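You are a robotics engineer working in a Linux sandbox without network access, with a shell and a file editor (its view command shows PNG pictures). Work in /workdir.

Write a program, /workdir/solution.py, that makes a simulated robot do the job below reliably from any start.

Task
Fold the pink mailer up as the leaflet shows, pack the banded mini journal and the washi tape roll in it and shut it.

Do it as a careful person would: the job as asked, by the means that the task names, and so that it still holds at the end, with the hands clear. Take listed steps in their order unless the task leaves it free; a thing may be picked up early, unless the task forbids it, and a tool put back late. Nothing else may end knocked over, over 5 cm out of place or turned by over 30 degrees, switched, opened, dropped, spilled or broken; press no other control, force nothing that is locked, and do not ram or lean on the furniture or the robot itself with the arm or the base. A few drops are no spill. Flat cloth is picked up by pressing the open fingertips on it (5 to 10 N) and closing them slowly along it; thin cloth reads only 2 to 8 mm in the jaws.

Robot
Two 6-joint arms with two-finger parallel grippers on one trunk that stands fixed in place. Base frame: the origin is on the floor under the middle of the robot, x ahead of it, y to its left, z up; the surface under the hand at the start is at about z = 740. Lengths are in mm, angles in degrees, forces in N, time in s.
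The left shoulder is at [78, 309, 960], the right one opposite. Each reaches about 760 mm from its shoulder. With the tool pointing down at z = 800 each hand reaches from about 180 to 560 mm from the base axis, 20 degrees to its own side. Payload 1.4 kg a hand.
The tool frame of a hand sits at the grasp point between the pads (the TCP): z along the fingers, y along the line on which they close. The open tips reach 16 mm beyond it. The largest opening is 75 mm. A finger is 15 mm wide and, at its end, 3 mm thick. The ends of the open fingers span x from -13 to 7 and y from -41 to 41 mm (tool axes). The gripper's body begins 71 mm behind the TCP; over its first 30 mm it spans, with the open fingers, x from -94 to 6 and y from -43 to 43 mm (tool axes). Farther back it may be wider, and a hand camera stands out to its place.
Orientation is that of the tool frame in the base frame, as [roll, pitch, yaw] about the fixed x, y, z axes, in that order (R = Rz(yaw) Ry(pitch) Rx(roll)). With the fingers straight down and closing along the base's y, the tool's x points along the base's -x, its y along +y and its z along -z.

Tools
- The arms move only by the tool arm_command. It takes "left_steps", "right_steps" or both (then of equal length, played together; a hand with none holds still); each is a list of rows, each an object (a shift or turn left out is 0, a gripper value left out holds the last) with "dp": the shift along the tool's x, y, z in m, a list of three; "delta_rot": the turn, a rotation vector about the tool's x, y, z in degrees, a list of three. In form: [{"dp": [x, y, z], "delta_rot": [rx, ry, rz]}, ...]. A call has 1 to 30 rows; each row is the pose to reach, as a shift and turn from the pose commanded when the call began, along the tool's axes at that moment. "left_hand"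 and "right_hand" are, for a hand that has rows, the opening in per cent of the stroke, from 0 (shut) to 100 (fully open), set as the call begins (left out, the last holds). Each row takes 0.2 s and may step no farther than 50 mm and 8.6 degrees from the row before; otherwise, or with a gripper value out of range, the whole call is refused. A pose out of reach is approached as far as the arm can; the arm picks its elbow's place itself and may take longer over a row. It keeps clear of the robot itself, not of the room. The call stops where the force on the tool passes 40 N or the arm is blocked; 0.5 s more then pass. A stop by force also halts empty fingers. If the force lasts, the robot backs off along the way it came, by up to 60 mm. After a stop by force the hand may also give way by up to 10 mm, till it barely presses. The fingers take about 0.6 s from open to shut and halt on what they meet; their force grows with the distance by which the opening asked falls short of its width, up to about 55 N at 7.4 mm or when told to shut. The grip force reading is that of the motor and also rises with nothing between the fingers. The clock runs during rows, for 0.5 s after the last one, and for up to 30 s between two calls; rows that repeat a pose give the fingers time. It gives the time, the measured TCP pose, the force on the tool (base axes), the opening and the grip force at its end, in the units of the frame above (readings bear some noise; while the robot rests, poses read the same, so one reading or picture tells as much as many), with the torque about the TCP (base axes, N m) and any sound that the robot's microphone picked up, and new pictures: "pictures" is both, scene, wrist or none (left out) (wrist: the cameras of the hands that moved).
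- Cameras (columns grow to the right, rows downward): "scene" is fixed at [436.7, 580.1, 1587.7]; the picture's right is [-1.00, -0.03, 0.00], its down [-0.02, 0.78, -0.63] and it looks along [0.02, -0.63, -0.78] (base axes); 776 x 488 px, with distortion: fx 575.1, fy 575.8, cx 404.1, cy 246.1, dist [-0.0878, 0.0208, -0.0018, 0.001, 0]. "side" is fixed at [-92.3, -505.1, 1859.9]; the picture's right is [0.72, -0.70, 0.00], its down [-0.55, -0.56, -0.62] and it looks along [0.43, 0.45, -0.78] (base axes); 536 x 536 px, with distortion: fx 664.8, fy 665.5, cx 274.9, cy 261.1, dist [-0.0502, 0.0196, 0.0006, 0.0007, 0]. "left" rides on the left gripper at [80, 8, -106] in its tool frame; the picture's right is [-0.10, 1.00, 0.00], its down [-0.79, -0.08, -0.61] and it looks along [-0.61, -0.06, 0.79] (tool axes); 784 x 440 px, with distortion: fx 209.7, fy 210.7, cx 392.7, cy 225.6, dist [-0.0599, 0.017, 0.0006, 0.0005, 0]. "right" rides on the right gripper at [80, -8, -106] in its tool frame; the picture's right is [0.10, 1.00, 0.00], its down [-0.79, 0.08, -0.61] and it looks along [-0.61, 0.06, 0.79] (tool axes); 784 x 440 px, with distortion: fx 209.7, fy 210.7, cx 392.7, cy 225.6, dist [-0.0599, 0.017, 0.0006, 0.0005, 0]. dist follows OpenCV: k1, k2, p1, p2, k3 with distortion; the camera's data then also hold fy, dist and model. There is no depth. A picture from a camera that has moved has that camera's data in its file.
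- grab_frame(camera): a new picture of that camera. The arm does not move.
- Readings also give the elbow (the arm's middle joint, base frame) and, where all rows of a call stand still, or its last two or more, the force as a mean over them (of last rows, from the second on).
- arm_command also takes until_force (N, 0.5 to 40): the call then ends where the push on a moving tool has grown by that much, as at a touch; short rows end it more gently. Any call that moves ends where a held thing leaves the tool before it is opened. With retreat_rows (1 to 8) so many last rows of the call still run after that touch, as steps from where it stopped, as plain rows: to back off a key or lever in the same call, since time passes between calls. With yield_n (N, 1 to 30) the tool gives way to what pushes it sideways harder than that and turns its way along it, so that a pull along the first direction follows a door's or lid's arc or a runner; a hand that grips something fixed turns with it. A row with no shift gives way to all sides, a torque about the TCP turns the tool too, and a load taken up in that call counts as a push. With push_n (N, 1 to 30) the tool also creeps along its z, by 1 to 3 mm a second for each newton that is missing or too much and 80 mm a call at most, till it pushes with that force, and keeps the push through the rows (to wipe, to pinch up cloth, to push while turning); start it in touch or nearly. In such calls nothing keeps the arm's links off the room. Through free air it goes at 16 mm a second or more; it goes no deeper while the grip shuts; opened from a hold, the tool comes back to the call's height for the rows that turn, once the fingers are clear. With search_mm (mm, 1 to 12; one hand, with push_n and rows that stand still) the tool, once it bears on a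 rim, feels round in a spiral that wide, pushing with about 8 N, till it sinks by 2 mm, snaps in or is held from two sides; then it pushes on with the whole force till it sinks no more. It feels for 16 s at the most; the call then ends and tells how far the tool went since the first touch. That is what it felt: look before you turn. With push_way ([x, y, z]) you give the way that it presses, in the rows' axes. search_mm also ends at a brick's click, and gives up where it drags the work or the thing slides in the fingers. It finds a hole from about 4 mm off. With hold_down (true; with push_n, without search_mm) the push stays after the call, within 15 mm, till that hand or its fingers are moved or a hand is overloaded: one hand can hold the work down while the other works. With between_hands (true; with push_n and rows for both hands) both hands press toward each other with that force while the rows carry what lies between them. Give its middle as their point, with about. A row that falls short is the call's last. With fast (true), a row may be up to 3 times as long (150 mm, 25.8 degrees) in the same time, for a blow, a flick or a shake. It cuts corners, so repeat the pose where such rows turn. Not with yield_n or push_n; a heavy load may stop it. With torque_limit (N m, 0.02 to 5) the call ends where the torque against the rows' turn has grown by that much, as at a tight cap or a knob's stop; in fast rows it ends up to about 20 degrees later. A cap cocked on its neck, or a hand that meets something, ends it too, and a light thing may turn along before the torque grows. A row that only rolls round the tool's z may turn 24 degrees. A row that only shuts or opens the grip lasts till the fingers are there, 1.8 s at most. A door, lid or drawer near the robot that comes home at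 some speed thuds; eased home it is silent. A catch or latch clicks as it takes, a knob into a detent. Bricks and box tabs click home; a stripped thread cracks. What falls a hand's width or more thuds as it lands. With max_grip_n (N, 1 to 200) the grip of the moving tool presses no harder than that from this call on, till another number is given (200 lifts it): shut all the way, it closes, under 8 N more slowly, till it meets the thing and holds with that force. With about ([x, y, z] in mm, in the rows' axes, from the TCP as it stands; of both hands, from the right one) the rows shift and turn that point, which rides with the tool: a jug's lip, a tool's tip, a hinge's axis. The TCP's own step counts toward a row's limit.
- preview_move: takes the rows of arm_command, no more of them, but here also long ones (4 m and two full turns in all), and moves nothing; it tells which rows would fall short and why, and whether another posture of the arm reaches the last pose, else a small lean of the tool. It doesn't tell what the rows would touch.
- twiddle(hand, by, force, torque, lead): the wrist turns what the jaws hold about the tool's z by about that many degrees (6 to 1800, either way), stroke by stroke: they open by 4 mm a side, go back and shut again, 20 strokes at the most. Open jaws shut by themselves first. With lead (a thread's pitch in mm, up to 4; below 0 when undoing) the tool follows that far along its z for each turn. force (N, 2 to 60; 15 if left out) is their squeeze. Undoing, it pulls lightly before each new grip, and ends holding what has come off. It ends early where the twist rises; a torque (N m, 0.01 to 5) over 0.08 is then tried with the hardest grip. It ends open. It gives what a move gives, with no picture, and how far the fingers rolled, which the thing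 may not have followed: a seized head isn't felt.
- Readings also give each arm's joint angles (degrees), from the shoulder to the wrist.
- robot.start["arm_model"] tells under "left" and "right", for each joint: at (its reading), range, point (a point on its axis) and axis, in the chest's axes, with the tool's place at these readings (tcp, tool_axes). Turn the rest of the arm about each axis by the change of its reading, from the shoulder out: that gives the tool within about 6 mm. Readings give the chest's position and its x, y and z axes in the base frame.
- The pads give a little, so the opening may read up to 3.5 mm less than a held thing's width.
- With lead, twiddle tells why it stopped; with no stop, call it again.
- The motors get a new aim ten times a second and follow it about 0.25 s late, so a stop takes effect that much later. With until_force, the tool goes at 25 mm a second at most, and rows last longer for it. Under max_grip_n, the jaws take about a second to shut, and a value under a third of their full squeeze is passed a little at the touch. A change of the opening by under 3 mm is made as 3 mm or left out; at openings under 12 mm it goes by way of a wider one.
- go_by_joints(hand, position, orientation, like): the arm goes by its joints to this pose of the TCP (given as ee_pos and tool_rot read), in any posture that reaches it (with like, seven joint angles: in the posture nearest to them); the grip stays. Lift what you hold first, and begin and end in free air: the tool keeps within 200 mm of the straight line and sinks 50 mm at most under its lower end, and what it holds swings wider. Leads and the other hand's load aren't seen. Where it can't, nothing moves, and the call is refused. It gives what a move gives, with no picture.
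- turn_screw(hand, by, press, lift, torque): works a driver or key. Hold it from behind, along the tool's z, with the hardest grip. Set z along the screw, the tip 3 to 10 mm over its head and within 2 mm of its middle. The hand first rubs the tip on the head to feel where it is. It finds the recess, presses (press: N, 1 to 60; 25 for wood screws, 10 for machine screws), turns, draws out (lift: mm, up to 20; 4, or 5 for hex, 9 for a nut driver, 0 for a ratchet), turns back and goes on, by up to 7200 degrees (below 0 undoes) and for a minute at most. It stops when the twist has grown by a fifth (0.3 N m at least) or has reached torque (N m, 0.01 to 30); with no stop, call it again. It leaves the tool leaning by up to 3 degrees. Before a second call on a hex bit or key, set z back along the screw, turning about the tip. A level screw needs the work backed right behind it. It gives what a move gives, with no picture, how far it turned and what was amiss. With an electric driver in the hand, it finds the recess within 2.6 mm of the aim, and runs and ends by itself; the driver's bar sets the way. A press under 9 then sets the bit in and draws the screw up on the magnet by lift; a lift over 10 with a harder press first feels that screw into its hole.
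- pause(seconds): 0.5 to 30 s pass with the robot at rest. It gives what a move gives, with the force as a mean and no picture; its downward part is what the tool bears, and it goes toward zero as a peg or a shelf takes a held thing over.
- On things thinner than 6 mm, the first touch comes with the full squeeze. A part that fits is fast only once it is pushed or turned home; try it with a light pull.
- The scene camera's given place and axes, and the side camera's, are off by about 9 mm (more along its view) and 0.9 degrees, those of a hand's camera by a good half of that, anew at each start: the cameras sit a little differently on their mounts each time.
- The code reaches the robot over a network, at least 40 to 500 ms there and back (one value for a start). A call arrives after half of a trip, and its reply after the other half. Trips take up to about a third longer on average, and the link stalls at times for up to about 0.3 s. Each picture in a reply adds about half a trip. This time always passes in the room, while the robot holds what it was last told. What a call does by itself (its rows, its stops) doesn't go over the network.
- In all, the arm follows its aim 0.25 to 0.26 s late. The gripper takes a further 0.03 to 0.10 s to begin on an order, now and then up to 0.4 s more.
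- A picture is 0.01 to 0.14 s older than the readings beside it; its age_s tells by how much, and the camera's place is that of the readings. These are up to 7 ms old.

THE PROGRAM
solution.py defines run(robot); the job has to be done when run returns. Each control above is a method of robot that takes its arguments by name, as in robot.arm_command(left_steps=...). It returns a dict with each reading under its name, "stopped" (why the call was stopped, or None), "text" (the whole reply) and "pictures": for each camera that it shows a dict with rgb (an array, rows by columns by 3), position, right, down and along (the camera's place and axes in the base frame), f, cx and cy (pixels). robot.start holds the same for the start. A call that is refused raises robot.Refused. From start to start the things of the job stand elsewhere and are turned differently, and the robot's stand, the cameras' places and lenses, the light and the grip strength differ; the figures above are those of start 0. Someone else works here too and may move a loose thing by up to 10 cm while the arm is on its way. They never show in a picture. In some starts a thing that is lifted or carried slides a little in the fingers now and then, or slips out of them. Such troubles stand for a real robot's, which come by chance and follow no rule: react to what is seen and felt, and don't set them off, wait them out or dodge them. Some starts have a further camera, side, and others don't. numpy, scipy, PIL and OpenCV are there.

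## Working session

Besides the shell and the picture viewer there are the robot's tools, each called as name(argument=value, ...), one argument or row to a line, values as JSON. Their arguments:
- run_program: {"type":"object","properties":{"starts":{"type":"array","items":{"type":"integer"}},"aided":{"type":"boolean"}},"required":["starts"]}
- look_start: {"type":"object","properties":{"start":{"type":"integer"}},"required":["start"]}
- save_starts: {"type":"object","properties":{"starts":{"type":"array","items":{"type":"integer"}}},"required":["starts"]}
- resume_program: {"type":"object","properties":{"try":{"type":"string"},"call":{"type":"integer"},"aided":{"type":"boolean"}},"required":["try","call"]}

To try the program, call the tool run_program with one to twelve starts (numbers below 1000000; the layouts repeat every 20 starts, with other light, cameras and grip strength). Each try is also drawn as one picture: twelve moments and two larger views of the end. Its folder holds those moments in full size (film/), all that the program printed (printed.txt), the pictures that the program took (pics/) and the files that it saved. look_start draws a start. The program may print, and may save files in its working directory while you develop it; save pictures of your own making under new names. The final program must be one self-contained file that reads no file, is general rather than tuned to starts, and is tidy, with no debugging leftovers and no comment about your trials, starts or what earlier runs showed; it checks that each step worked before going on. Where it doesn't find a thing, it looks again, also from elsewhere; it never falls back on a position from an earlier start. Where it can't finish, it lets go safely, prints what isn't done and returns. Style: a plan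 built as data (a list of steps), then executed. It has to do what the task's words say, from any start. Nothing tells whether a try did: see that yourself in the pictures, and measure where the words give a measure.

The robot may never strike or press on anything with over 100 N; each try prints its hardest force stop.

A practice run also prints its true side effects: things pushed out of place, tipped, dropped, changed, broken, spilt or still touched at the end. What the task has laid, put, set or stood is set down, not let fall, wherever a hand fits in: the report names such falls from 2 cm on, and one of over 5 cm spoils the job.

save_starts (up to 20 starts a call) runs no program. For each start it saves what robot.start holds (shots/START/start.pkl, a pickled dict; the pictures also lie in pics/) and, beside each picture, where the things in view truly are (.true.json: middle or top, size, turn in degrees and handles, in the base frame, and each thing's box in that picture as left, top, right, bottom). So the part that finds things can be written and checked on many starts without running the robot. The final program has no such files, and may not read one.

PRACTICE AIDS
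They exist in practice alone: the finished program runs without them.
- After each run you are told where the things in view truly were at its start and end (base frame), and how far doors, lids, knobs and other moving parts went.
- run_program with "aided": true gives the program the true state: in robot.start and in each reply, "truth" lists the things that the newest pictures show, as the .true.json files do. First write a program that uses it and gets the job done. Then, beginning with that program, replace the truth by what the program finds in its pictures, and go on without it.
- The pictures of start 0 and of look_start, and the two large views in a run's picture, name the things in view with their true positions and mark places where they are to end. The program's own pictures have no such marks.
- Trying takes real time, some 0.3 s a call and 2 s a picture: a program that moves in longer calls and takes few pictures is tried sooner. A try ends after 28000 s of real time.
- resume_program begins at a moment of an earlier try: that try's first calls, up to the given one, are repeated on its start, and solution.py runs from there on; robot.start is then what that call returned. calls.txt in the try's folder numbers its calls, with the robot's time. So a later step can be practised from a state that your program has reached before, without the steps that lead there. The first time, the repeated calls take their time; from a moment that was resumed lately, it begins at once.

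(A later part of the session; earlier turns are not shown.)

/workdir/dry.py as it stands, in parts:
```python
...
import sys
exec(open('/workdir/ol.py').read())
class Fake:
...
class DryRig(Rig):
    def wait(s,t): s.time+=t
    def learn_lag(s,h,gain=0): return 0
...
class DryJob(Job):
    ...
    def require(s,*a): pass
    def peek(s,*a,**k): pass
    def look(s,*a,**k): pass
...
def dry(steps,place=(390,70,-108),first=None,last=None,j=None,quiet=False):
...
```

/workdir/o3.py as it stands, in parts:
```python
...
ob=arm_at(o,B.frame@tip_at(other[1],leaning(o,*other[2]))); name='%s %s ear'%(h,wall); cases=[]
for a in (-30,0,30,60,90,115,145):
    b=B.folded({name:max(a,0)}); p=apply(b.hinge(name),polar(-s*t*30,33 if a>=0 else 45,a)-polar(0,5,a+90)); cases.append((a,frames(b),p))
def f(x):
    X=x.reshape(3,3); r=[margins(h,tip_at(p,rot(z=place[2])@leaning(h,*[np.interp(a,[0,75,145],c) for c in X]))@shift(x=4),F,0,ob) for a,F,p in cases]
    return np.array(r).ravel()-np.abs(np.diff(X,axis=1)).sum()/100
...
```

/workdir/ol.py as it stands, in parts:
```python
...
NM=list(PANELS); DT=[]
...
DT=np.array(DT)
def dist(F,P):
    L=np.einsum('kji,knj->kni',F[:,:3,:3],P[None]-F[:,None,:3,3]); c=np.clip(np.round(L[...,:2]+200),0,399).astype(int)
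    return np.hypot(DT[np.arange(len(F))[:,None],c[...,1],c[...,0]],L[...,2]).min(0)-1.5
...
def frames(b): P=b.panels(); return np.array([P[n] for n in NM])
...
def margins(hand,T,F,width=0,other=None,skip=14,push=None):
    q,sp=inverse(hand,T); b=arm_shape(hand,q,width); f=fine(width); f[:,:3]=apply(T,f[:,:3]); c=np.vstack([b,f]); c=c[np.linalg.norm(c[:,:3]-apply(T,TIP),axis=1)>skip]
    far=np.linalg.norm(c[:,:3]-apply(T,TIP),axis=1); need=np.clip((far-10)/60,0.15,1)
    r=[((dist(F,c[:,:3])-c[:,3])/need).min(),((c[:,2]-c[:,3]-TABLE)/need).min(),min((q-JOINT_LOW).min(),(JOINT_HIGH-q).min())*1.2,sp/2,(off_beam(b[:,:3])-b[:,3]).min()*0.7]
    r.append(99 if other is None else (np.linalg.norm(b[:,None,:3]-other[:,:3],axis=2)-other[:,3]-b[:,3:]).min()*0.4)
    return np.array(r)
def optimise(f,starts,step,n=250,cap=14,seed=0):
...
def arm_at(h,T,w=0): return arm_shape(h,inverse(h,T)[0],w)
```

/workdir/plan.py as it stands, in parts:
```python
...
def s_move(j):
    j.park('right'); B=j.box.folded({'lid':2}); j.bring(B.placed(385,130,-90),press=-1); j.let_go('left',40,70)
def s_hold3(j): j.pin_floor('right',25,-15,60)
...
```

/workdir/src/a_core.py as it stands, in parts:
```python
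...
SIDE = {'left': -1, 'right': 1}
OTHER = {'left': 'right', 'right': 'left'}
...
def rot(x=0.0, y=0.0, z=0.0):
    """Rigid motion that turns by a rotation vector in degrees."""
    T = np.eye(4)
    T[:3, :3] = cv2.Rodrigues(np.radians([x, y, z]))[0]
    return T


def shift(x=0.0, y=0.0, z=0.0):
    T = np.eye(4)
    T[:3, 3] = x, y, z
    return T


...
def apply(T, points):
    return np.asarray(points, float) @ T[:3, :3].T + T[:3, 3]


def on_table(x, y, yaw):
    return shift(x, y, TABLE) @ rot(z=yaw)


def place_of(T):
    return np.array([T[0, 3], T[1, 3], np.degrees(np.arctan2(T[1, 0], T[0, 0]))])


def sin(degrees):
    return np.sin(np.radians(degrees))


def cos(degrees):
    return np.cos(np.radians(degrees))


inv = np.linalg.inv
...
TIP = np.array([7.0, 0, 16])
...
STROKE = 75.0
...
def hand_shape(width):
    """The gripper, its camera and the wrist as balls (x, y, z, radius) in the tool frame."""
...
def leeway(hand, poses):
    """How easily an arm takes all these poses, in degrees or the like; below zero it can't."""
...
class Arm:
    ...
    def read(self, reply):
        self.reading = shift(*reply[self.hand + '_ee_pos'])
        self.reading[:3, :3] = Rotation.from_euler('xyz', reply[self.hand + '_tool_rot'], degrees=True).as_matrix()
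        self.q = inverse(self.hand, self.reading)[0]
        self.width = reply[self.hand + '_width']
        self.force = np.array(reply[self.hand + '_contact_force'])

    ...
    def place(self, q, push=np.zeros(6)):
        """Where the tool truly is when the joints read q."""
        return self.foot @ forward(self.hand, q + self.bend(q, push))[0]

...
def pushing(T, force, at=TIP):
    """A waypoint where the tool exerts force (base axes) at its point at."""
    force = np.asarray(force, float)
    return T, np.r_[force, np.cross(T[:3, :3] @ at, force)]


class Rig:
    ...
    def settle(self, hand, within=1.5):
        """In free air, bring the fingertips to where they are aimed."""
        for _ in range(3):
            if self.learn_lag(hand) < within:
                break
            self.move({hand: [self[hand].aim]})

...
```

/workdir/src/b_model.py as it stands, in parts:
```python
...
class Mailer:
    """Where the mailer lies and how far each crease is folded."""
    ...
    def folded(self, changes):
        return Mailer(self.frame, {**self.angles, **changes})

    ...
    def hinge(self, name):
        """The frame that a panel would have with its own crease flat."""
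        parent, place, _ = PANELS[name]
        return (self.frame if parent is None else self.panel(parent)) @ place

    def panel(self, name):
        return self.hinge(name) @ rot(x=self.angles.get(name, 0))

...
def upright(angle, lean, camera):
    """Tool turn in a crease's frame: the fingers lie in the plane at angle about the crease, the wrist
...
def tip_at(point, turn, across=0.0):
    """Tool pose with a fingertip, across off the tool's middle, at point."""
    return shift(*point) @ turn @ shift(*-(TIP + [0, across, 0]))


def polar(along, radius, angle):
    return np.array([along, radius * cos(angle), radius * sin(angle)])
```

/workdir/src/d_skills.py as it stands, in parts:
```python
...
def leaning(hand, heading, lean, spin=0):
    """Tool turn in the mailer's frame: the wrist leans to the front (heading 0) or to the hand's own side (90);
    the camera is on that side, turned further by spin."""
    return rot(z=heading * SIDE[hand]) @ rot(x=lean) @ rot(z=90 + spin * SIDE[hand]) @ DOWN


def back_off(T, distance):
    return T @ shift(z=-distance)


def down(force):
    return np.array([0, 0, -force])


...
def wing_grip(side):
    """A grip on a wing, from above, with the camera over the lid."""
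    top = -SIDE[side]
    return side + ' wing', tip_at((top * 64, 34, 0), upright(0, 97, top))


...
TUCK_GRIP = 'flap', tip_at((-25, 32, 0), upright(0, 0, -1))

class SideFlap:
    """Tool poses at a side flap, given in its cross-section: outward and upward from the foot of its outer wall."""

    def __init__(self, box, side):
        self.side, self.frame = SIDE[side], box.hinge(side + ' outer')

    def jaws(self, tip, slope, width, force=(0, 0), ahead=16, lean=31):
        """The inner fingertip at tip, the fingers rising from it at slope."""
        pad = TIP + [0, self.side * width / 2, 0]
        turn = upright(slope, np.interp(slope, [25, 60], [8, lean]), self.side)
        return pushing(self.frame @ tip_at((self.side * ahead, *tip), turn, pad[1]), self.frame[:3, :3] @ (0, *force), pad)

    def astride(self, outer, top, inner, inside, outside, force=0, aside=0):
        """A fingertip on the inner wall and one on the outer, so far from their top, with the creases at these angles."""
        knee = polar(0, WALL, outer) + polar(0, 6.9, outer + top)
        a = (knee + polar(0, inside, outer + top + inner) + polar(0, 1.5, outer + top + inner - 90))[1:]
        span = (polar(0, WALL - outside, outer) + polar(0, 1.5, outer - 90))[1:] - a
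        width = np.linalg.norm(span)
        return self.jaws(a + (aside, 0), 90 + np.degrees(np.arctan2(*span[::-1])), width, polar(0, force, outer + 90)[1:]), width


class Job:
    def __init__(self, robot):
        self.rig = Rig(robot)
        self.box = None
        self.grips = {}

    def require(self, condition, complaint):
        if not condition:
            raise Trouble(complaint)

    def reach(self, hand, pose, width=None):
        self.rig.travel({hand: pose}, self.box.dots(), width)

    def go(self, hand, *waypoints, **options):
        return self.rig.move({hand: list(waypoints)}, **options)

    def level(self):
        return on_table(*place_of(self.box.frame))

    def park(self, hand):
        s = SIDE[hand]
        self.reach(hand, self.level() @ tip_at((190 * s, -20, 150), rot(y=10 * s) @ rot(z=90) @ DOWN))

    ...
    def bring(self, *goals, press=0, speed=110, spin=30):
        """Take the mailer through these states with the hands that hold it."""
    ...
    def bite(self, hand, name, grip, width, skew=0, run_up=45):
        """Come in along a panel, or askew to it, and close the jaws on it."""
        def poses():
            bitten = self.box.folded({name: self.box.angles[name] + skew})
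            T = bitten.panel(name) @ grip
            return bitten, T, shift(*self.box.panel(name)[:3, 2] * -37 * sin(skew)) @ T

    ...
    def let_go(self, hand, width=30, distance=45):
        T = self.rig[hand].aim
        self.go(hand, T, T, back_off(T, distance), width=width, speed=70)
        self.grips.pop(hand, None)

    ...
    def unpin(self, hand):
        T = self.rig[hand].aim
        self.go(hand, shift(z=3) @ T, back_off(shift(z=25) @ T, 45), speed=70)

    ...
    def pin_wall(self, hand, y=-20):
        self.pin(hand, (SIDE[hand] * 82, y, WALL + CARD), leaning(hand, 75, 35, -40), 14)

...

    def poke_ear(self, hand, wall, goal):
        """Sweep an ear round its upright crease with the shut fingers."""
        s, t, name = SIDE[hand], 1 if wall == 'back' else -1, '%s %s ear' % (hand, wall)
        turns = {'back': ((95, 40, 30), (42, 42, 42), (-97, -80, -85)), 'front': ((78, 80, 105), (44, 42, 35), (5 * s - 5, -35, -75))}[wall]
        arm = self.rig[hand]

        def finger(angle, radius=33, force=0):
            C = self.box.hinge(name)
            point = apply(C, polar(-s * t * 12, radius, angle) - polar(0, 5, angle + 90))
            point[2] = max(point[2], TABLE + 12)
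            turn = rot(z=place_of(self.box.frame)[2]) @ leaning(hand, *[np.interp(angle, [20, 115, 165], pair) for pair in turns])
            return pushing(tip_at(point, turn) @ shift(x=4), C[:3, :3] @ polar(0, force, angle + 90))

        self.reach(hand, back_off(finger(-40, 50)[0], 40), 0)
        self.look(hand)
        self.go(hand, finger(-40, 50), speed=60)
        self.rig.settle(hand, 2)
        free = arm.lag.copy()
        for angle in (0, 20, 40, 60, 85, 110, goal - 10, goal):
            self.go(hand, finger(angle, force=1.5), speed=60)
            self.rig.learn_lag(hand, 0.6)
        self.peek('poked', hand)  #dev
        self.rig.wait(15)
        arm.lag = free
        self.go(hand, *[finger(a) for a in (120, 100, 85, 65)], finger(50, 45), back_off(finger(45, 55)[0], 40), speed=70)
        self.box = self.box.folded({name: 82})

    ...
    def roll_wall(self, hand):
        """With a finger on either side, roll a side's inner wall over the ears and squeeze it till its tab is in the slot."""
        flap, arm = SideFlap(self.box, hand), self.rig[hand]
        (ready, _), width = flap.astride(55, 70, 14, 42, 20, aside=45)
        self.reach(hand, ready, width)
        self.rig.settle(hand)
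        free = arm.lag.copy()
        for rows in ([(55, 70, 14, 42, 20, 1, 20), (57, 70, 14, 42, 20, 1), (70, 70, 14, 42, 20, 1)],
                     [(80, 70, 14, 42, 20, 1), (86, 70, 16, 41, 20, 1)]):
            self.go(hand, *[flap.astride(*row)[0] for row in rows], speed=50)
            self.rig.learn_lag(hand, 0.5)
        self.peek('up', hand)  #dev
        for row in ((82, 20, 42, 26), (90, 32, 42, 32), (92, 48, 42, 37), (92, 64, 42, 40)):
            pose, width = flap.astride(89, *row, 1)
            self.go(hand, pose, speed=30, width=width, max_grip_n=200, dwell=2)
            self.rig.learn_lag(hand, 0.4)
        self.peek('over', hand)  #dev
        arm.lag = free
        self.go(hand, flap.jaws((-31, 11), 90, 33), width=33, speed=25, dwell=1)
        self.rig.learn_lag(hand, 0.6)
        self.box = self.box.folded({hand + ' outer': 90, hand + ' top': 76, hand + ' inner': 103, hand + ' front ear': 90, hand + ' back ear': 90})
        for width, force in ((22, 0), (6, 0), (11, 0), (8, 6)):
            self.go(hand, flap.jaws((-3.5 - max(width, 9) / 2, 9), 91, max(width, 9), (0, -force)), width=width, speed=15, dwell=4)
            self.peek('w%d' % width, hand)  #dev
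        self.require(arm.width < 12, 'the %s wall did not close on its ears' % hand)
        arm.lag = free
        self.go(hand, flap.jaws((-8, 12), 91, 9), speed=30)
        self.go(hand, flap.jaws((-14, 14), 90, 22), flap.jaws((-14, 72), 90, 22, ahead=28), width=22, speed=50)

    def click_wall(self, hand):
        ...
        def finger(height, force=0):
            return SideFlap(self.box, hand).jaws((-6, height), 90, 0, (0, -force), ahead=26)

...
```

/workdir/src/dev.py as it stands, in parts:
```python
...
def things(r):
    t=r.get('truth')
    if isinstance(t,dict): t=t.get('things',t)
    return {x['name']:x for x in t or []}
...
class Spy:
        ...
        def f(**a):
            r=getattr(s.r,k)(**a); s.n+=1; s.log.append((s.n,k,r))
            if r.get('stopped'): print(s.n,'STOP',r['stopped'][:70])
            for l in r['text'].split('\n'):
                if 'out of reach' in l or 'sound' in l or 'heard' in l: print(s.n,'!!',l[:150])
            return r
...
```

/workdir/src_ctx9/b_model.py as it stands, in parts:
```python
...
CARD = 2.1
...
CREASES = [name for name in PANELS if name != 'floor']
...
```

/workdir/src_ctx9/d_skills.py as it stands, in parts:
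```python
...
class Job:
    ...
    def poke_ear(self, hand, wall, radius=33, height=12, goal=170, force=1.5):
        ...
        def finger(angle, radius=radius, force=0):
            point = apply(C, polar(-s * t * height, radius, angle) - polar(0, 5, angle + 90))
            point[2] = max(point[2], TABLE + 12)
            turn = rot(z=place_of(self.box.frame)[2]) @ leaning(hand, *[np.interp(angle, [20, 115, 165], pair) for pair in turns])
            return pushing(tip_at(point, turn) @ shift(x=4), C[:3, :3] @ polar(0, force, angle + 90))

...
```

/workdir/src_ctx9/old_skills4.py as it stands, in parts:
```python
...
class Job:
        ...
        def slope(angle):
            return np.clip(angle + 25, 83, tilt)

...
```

```bash
cd /workdir; python3 - <<'EOF'
p='/workdir/src/d_skills.py'; s=open(p).read()
s=s.replace('''    def jaws(self, tip, slope, width, force=(0, 0), ahead=16, lean=31):
        """The inner fingertip at tip, the fingers rising from it at slope."""
        pad = TIP + [0, self.side * width / 2, 0]
        turn = upright(slope, np.interp(slope, [25, 60], [8, lean]), self.side)
''','''    def jaws(self, tip, slope, width, force=(0, 0), ahead=None):
        """The inner fingertip at tip, the fingers rising from it at slope."""
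        pad = TIP + [0, self.side * width / 2, 0]
        turn = upright(slope, np.interp(slope, [25, 60], [8, 31]), self.side)
        ahead = ahead or np.interp(tip[1], [10, 45], [16, 27])
''')
s=s.replace("flap.jaws((-14, 72), 90, 22, ahead=28)","flap.jaws((-14, 71), 90, 22, ahead=32)").replace("(0, -force), ahead=26)","(0, -force), ahead=30)")
s=s.replace('''    def poke_ear(self, hand, wall, goal):''','''    def poke_ear(self, hand, wall):''')
s=s.replace('''        turns = {'back': ((95, 40, 30), (42, 42, 42), (-97, -80, -85)), 'front': ((78, 80, 105), (44, 42, 35), (5 * s - 5, -35, -75))}[wall]
''','''        goal, height, angles, *turns = EAR_SWEEPS[name]
''').replace("polar(-s * t * 12, radius, angle)","polar(-s * t * height, radius, angle)").replace("np.interp(angle, [20, 115, 165], pair) for pair in turns","np.interp(angle, angles, row) for row in turns")
s=s.replace('''

class SideFlap:''','''

# How far each ear is swept and at what height; then, at three angles, the hand's heading, lean and spin.
EAR_SWEEPS = {
    'right back ear': (146, 12, (20, 115, 165), (95, 40, 30), (42, 42, 42), (-97, -80, -85)),
    'right front ear': (137, 12, (20, 115, 165), (78, 80, 105), (44, 42, 35), (0, -35, -75)),
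    'left back ear': (146, 30, (0, 75, 145), (108, 47, 28), (36, 42, 47), (-103, -76, -80)),
    'left front ear': (142, 30, (0, 75, 145), (6, 31, 67), (21, 25, 44), (-92, -70, -88))}


class SideFlap:''')
s+='''
    def pack(self, name, x):
        """Set an item down on the floor, x to the right of its middle."""
        hand, item = 'right', self.items[name]
        grip = tip_at((7, 0, 4), leaning(hand, 90, 15))
        turn = max(item.turns, key=lambda turn: leeway(hand, [shift(z=z) @ item.frame @ rot(z=turn) @ grip for z in (0, 60)]))
        self.reach(hand, shift(z=60) @ item.frame @ rot(z=turn) @ grip, STROKE)
        T = item.frame @ rot(z=turn) @ grip
        self.go(hand, shift(z=25) @ T, speed=70)
        self.rig.settle(hand, 1)
        self.go(hand, T, speed=25)
        self.go(hand, T, width=0, max_grip_n=item.squeeze, dwell=7)
        self.peek('gripped', hand)  #dev
        self.go(hand, shift(z=70) @ T, speed=70)
        self.require(abs(self.rig[hand].width - item.width) < 6, 'the %s is not in the hand' % name)

        def over(height):
            return self.level() @ shift(x, -height / 10, CARD + height) @ grip

        self.reach(hand, over(85))
        self.look(hand)
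        self.go(hand, over(66), speed=60)
        self.rig.settle(hand)
        self.go(hand, over(10), speed=50)
        self.rig.settle(hand, 1)
        self.go(hand, over(-1), speed=14, dwell=1)
        self.peek('down', hand)  #dev
        self.go(hand, over(0), width=item.width + 9, dwell=3)
        self.go(hand, over(85), speed=60)

    def fold_wing(self, hand):
        name, grip = wing_grip(hand)
        self.bite(hand, name, grip, 36, run_up=35)
        for angle in (50, 100, 140, 156):
            self.bring(self.box.folded({name: angle}))
            self.rig.learn_lag(hand, 0.5)
            self.peek('wing', hand)  #dev
        self.rig.wait(20)
        self.rig[hand].lag *= 0.3
        self.bring(self.box.folded({name: 90}))
        self.let_go(hand)

    def bend_tuck(self, hand):
        name, grip = TUCK_GRIP
        self.bite(hand, name, grip, 40, run_up=35)
        for angle, force in ((15, 4), (45, 3.5), (78, 2.5)):
            self.box = self.box.folded({name: angle})
            T = self.box.panel(name) @ grip
            self.go(hand, pushing(T, self.box.panel('lid')[:3, 2] * -force, apply(inv(T), self.box.panel(name)[:3, 3])), speed=50)
            self.peek('tuck', hand)  #dev
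        self.rig.wait(15)
        self.bring(self.box.folded({name: 44}))
        self.let_go(hand)

    def tuck(self, hand, x=-10, along=33):
        """With one fingertip on the tuck flap, bring the lid down and the flap in behind the front wall."""
        rest = self.box.angles['flap']

        def finger(lid, flap, off=0, loaded=True):
            P = self.box.folded({'lid': lid, 'flap': flap}).panel('flap')
            turn = rot(z=place_of(self.box.frame)[2]) @ leaning(hand, *[np.interp(lid + flap, [40, 180], row) for row in ((110, 25), (15, 30), (-20, 65))])
            normal = loaded * min(260, 7 * (flap - rest) + 130) / along
            drag = loaded * (300 - normal * (along + 100 * cos(flap))) / (100 * sin(flap))
            force = P[:3, :3] @ (0, np.clip(drag, -0.5 * normal, 0.5 * normal), normal)
            return pushing(tip_at(apply(P, (x, along, -4 - off)), turn) @ shift(x=4), force)

        start = self.box.angles['lid']
        self.reach(hand, finger(start, rest, 25, False)[0], 0)
        self.rig.settle(hand)
        free = self.rig[hand].lag.copy()
        self.go(hand, finger(start, rest, 0, False), speed=30)
        for lid, flap in ((12, 56), (25, 76), (38, 95), (50, 108), (60, 114), (68, 111)):
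            self.go(hand, finger(lid, flap), speed=35)
            self.peek('tuck %d %d' % (lid, flap), hand)  #dev
            self.rig.learn_lag(hand, 0.6)
        self.rig[hand].lag = free
        self.box = self.box.folded({'lid': 68, 'flap': 104})
        T = finger(68, 104, 4, False)[0]
        self.go(hand, shift(z=4) @ T, back_off(shift(z=20) @ T, 40), speed=25)

    def shut_lid(self, hand, x=-10):
        def finger(lid, force=0, off=0):
            P = self.box.folded({'lid': lid}).panel('lid')
            turn = rot(z=place_of(self.box.frame)[2]) @ leaning(hand, 80, 15)
            return pushing(tip_at(apply(P, (x, 85, -1.5 - off)), turn), down(force))

        start = self.box.angles['lid']
        self.reach(hand, finger(start, off=25)[0], 0)
        self.rig.settle(hand)
        self.go(hand, finger(start), finger(start + 2, 5), finger(88, 7), speed=14)
        self.peek('down', hand)  #dev
        self.go(hand, finger(92, 11), speed=14, dwell=2)
        self.rig.wait(20)
        self.peek('shut', hand)  #dev
        self.box = self.box.folded({'lid': 90, 'flap': 90})
        self.go(hand, finger(90), finger(90, off=50), speed=40)
'''
s=s.replace('''class Job:
''','''class Item:
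    """A thing to be packed: its frame stands under its middle, with y the way in which it is gripped."""

    def __init__(self, frame, width, turns, squeeze):
        self.frame, self.width, self.turns, self.squeeze = frame, width, turns, squeeze


class Job:
''')
open(p,'w').write(s)
s=open('plan.py').read()
import re
s=re.sub(r"poke_ear\(('\w+','\w+'),\d+\)",r"poke_ear(\1)",s)
s=s.replace("STEPS=","""def items(j):
    t={'banded mini journal':{'centre':[508,-229],'yaw':-5},'washi tape roll':{'centre':[495,-323],'yaw':0}}
    if hasattr(j,'dump'): t=things(j.rig.robot.grab_frame(camera='scene'))
    a,b=t['banded mini journal'],t['washi tape roll']
    j.items={'journal':Item(shift(z=4)@on_table(*a['centre'][:2],a['yaw']+90),53,(0,180),18),'tape':Item(shift(z=4)@on_table(*b['centre'][:2],a['yaw']+90),42,range(0,360,15),10)}
def s_pack1(j): j.unpin('right'); j.park('left'); items(j); j.pack('journal',-27)
def s_pack2(j): j.pack('tape',39)
def s_hold5(j): j.park('right'); j.pin_wall('left')
def s_wing1(j): j.fold_wing('right')
def s_hold6(j): j.unpin('left'); j.park('left'); j.pin_wall('right')
def s_wing2(j): j.fold_wing('left')
def s_bend(j): j.bend_tuck('left')
def s_tuck(j): j.tuck('left')
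def s_shut(j): j.shut_lid('left')
def s_end(j): j.park('left'); j.unpin('right'); j.park('right')
STEPS=""")
open('plan.py','w').write(s)
EOF
python3 dry.py plan.py roll
```

```text
roll      355s rbox -8 (right wing roll_wall at [ 84 -27  58] w57)
click     367s rbox 3 (flap click_wall at [ 82 -30  72] w0)
move      374s 
hold3     384s rbox 3 (front pin at [ 25 -15  -1] w0)
lbe       419s lJ -3 (J4 reach); lreach 7 (reach)
lfe       454s 
lift      468s lbox -1 (left inner bite at [-170  -25   38] w0)
stand2    491s 
  route lack -1 [ 23.5  60.5  95.3 180.3] [ -3.8 100.7  95.2 226.8]
hold4     501s rbox -7 (lid pin at [ 82 -20  57] w0)
roll2     527s lbox -6 (left wing roll_wall at [-84 -27  58] w57)
click2    539s beam -3 (l click_wall)
pack1 TROUBLE the right hand cannot reach its place
183 calls
```

```bash
cd /workdir; sed -i 's/B.placed(385,130,-90)/B.placed(385,115,-102)/' plan.py; python3 - <<'EOF'
p='/workdir/src/d_skills.py'; s=open(p).read()
s=s.replace("back_off(finger(-40, 50)[0], 40), 0)","back_off(finger(-35, 47)[0], 30), 0)").replace("finger(-40, 50), speed=60","finger(-35, 47), speed=60")
s=s.replace("leaning(hand, 90, 15))\n        turn","leaning(hand, 90, 24))\n        turn")
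open(p,'w').write(s)
EOF
python3 dry.py plan.py move
cat > o4.py <<'EOF'
exec(open('/workdir/ol.py').read())
B=Mailer(on_table(378,200,-88)).folded({'back':89,'lid':9,'front':85}); f=SideFlap(B,'right')
for row in ((55,70,14,42,20,1,45),(55,70,14,42,20,1),(70,70,14,42,20,1),(80,70,14,42,20,1),(86,70,16,41,20,1),(89,82,20,42,26),(89,90,32,42,32),(89,92,48,42,37),(89,92,64,42,40)):
    (T,_),w=f.astride(*row); L=inv(B.frame)@T; b=hand_shape(w); P=apply(T,b[:,:3]); F=frames(B)[[NM.index(n) for n in ('lid','flap','right wing')]]
    Lc=np.einsum('kji,knj->kni',F[:,:3,:3],P[None]-F[:,None,:3,3]); c=np.clip(np.round(Lc[...,:2]+200),0,399).astype(int); idx=np.array([NM.index(n) for n in ('lid','flap','right wing')])
    d=np.hypot(DT[idx[:,None],c[...,1],c[...,0]],Lc[...,2]).min(0)-1.5-b[:,3]; k=d.argmin()
    print(row,'w%.0f'%w,'tip',apply(L,TIP),'z',L[:3,2].round(2),'d %.0f'%d[k],b[k],apply(inv(B.frame),P[k]),'lee %.0f'%leeway('right',[T]))
EOF
python3 o4.py
```

```text
move      373s 
hold3     382s rbox 3 (front pin at [ 25 -15  -1] w0)
lbe TROUBLE the left hand cannot reach its place
117 calls
(55, 70, 14, 42, 20, 1, 45) w57 tip [144.1 -27.   57.5] z [-0.9  0.1 -0.4] d 46 [-44.   34.5 -26.    6. ] [173.4  17.5 109.6] lee 24
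(55, 70, 14, 42, 20, 1) w57 tip [ 99.1 -27.   57.5] z [-0.9  0.1 -0.4] d 6 [-70.5  36.  -38.5   7.5] [142.4  41.9 117.9] lee 23
(70, 70, 14, 42, 20, 1) w57 tip [ 84.2 -27.   58.4] z [-0.7  0.3 -0.6] d -6 [-80.5  36.  -38.5   7.5] [121.1  39.3 136.9] lee 16
(80, 70, 14, 42, 20, 1) w57 tip [ 74.4 -27.   56.8] z [-0.6  0.4 -0.7] d -2 [-90.5  36.  -38.5   7.5] [104.2  38.9 149.2] lee 12
(86, 70, 16, 41, 20, 1) w56 tip [ 69.  -27.   54.2] z [-0.5  0.5 -0.7] d 2 [-90.5  35.3 -38.5   7.5] [ 90.8  31.5 153.4] lee 10
(89, 82, 20, 42, 26) w53 tip [ 65.7 -27.   43.6] z [-0.3  0.5 -0.8] d 3 [-90.5  34.2 -38.5   7.5] [ 71.3  28.5 146.3] lee 9
(89, 90, 32, 42, 32) w46 tip [ 67.9 -24.7  33.3] z [-0.2  0.5 -0.8] d 2 [-90.5  30.6 -38.5   7.5] [ 63.2  30.8 134.8] lee 10
(89, 92, 48, 42, 37) w37 tip [ 71.9 -21.4  25.5] z [-0.1  0.5 -0.8] d 0 [-90.5  26.  -38.5   7.5] [ 62.6  34.1 125.4] lee 11
(89, 92, 64, 42, 40) w27 tip [ 76.7 -19.2  20.6] z [-0.1  0.5 -0.8] d -1 [-90.5  21.  -38.5   7.5] [ 64.7  36.3 119.1] lee 11
```

```bash
cd /workdir; sed -i 's/B.placed(385,115,-102)/B.placed(380,120,-97)/' plan.py; sed -i 's/np.interp(slope, \[25, 60\], \[8, 31\])/np.interp(slope, [25, 50], [10, 31])/' src/d_skills.py
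python3 - <<'EOF'
s=open('o3.py').read()
s=s.replace("(385,130,-90)","(380,120,-97)").replace("for a in (-30,0,","for a in (-31,-30,0,").replace("@shift(x=4),F","@shift(x=4,z=-25*(a==-31)),F")
open('o3.py','w').write(s)
EOF
(python3 o3.py back > /tmp/l.txt &  python3 o3.py front > /tmp/r.txt; wait); cat /tmp/l.txt /tmp/r.txt
```

```text
left back
  2.0 [ 103   52   25   31   42   43 -103  -79  -83] [ 3.7 52.2  9.1  8.5 61.6 13.2]
  1.8 [ 103   50   26   32   45   48 -102  -77  -77] [ 3.6 51.8  8.7  8.3 57.  17.3]
  1.5 [ 101   61   28   34   43   42 -100  -87  -86] [ 3.  51.7  8.6  8.5 65.1 12.8]
left front
  6.7 [  1  29  73  20  48  57 -91 -33 -45] [  8.9  36.1  20.2 116.9  19.6  17. ]
  5.8 [ 56  32  80  58  58  58  18 -25 -25] [  9.2  13.4  17.  111.9  15.7  13.8]
  3.7 [  18   28   65   29   20   44 -104  -58  -91] [  7.   51.7  13.3 123.8  24.6  24.1]
```

```bash
cd /workdir; python3 - <<'EOF'
p='/workdir/src/d_skills.py'; s=open(p).read()
s=s.replace("back_off(finger(-35, 47)[0], 30), 0)","back_off(finger(-30, 45)[0], 25), 0)").replace("finger(-35, 47), speed=60","finger(-30, 45), speed=60")
s=s.replace("(108, 47, 28), (36, 42, 47), (-103, -76, -80)","(103, 50, 26), (32, 44, 47), (-102, -78, -78)").replace("(6, 31, 67), (21, 25, 44), (-92, -70, -88)","(1, 29, 73), (20, 48, 57), (-91, -33, -45)")
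open(p,'w').write(s)
EOF
python3 dry.py plan.py roll
```

```text
roll      356s rbox -3 (right wing roll_wall at [ 85 -16  11] w22)
click     367s rbox 3 (flap click_wall at [ 82 -30  72] w0)
move      374s 
hold3     384s rbox 3 (front pin at [ 25 -15  -1] w0)
lbe       418s lJ 2 (J4 reach)
lfe       454s 
lift      468s lbox -1 (left inner bite at [-170  -25   38] w0)
stand2    492s 
  route lack -0 [ 23.5  60.5  70.3 180.3] [ -3.8 100.7  68.6 226.8]
hold4     502s rbox -7 (lid pin at [ 82 -20  57] w0)
roll2     529s lbox 0 (left front ear roll_wall at [-74 -16  13] w33)
click2    540s beam 3 (l click_wall)
pack1     571s rbox -18 (flap pack at [-20   0   4] w0)
pack2     600s rbox -22 (flap pack at [46  0  4] w0)
  route lack -2 [ 80.2 144.7 166.9 303.1] [ -3.8 100.7 113.8 201.1]
hold5     614s lbox -7 (lid pin at [-82 -20  57] w0)
wing1 TROUBLE the right hand cannot reach its place
204 calls
```

```bash
cd /workdir
cat > o5.py <<'EOF'
import sys
exec(open('/workdir/ol.py').read())
h=sys.argv[1]; o=OTHER[h]; s=SIDE[h]; place=(380,120,-97)
TR={n:90 for n in CREASES if n not in ('lid','flap','left wing','right wing')}; TR.update(front=88,back=88)
B=Mailer(on_table(*place)).folded(TR)
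if h=='left': B=B.folded({'right wing':92})
name=h+' wing'; cases=[]
for a in (-31,-30,0,30,60,90,120,155):
    b=B.folded({name:max(a,0)}); p=apply(b.hinge(name),polar(-s*50,40 if a>=0 else 45,a)-polar(0,5,a+90)); cases.append((a,frames(b),p))
def f(x):
    X=x[:9].reshape(3,3); H=B.frame@tip_at((-10,-12,19),leaning(o,*x[9:])); ob=arm_at(o,H)
    r=[margins(h,tip_at(p,rot(z=place[2])@leaning(h,*[np.interp(a,[0,80,155],c) for c in X]))@shift(x=4,z=-25*(a==-31)),F,0,ob) for a,F,p in cases]
    r+=[margins(o,T,F) for T,F in ((H,cases[0][1]),(H,cases[-1][1]),(shift(z=45)@H,cases[0][1]))]
    return np.array(r).ravel()-np.abs(np.diff(X,axis=1)).sum()/100
print(h); optimise(f,[(105,70,50,55,55,55,-60,-40,-20,80,40,0),(100,70,60,45,50,60,20,20,20,70,45,-60),(105,60,40,45,45,45,-100,-85,-80,90,45,40)],np.array([10,10,10,5,5,5,14,14,14,10,5,14]),400)
EOF
(python3 o5.py left > /tmp/l.txt &  python3 o5.py right > /tmp/r.txt; wait); cat /tmp/l.txt /tmp/r.txt
```

```text
left
  -2.4 [  98   76   66   28   47   51  -97 -127 -130   82   40   30] [-1.3 58.   2.2  8.2 76.4 20.7]
  -3.7 [ 99  57  57  42  57  76 -16 -32 -31  76  44  31] [-2.1 47.8 -0.5 16.9 64.6 19.3]
  -23.0 [ 69  82  75  45  49  63   7 -11 -13  63  51 -67] [-22.5  49.2  30.9  68.4  33.6  29.6]
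right
  8.1 [ 112   51   35   52   42   59 -139  -96  -83   82   51   11] [11.9 22.3 27.  22.  49.6 16.7]
  7.8 [114  77  40  55  61  76 -38 -38 -37  72  49  -8] [12.2 27.9 27.3 18.5 30.5 13.3]
  -12.3 [ 99  78  76  65  60  77 -11 -12 -12  84  52 -89] [-9.  36.  32.8 71.2 70.9 38.4]
```

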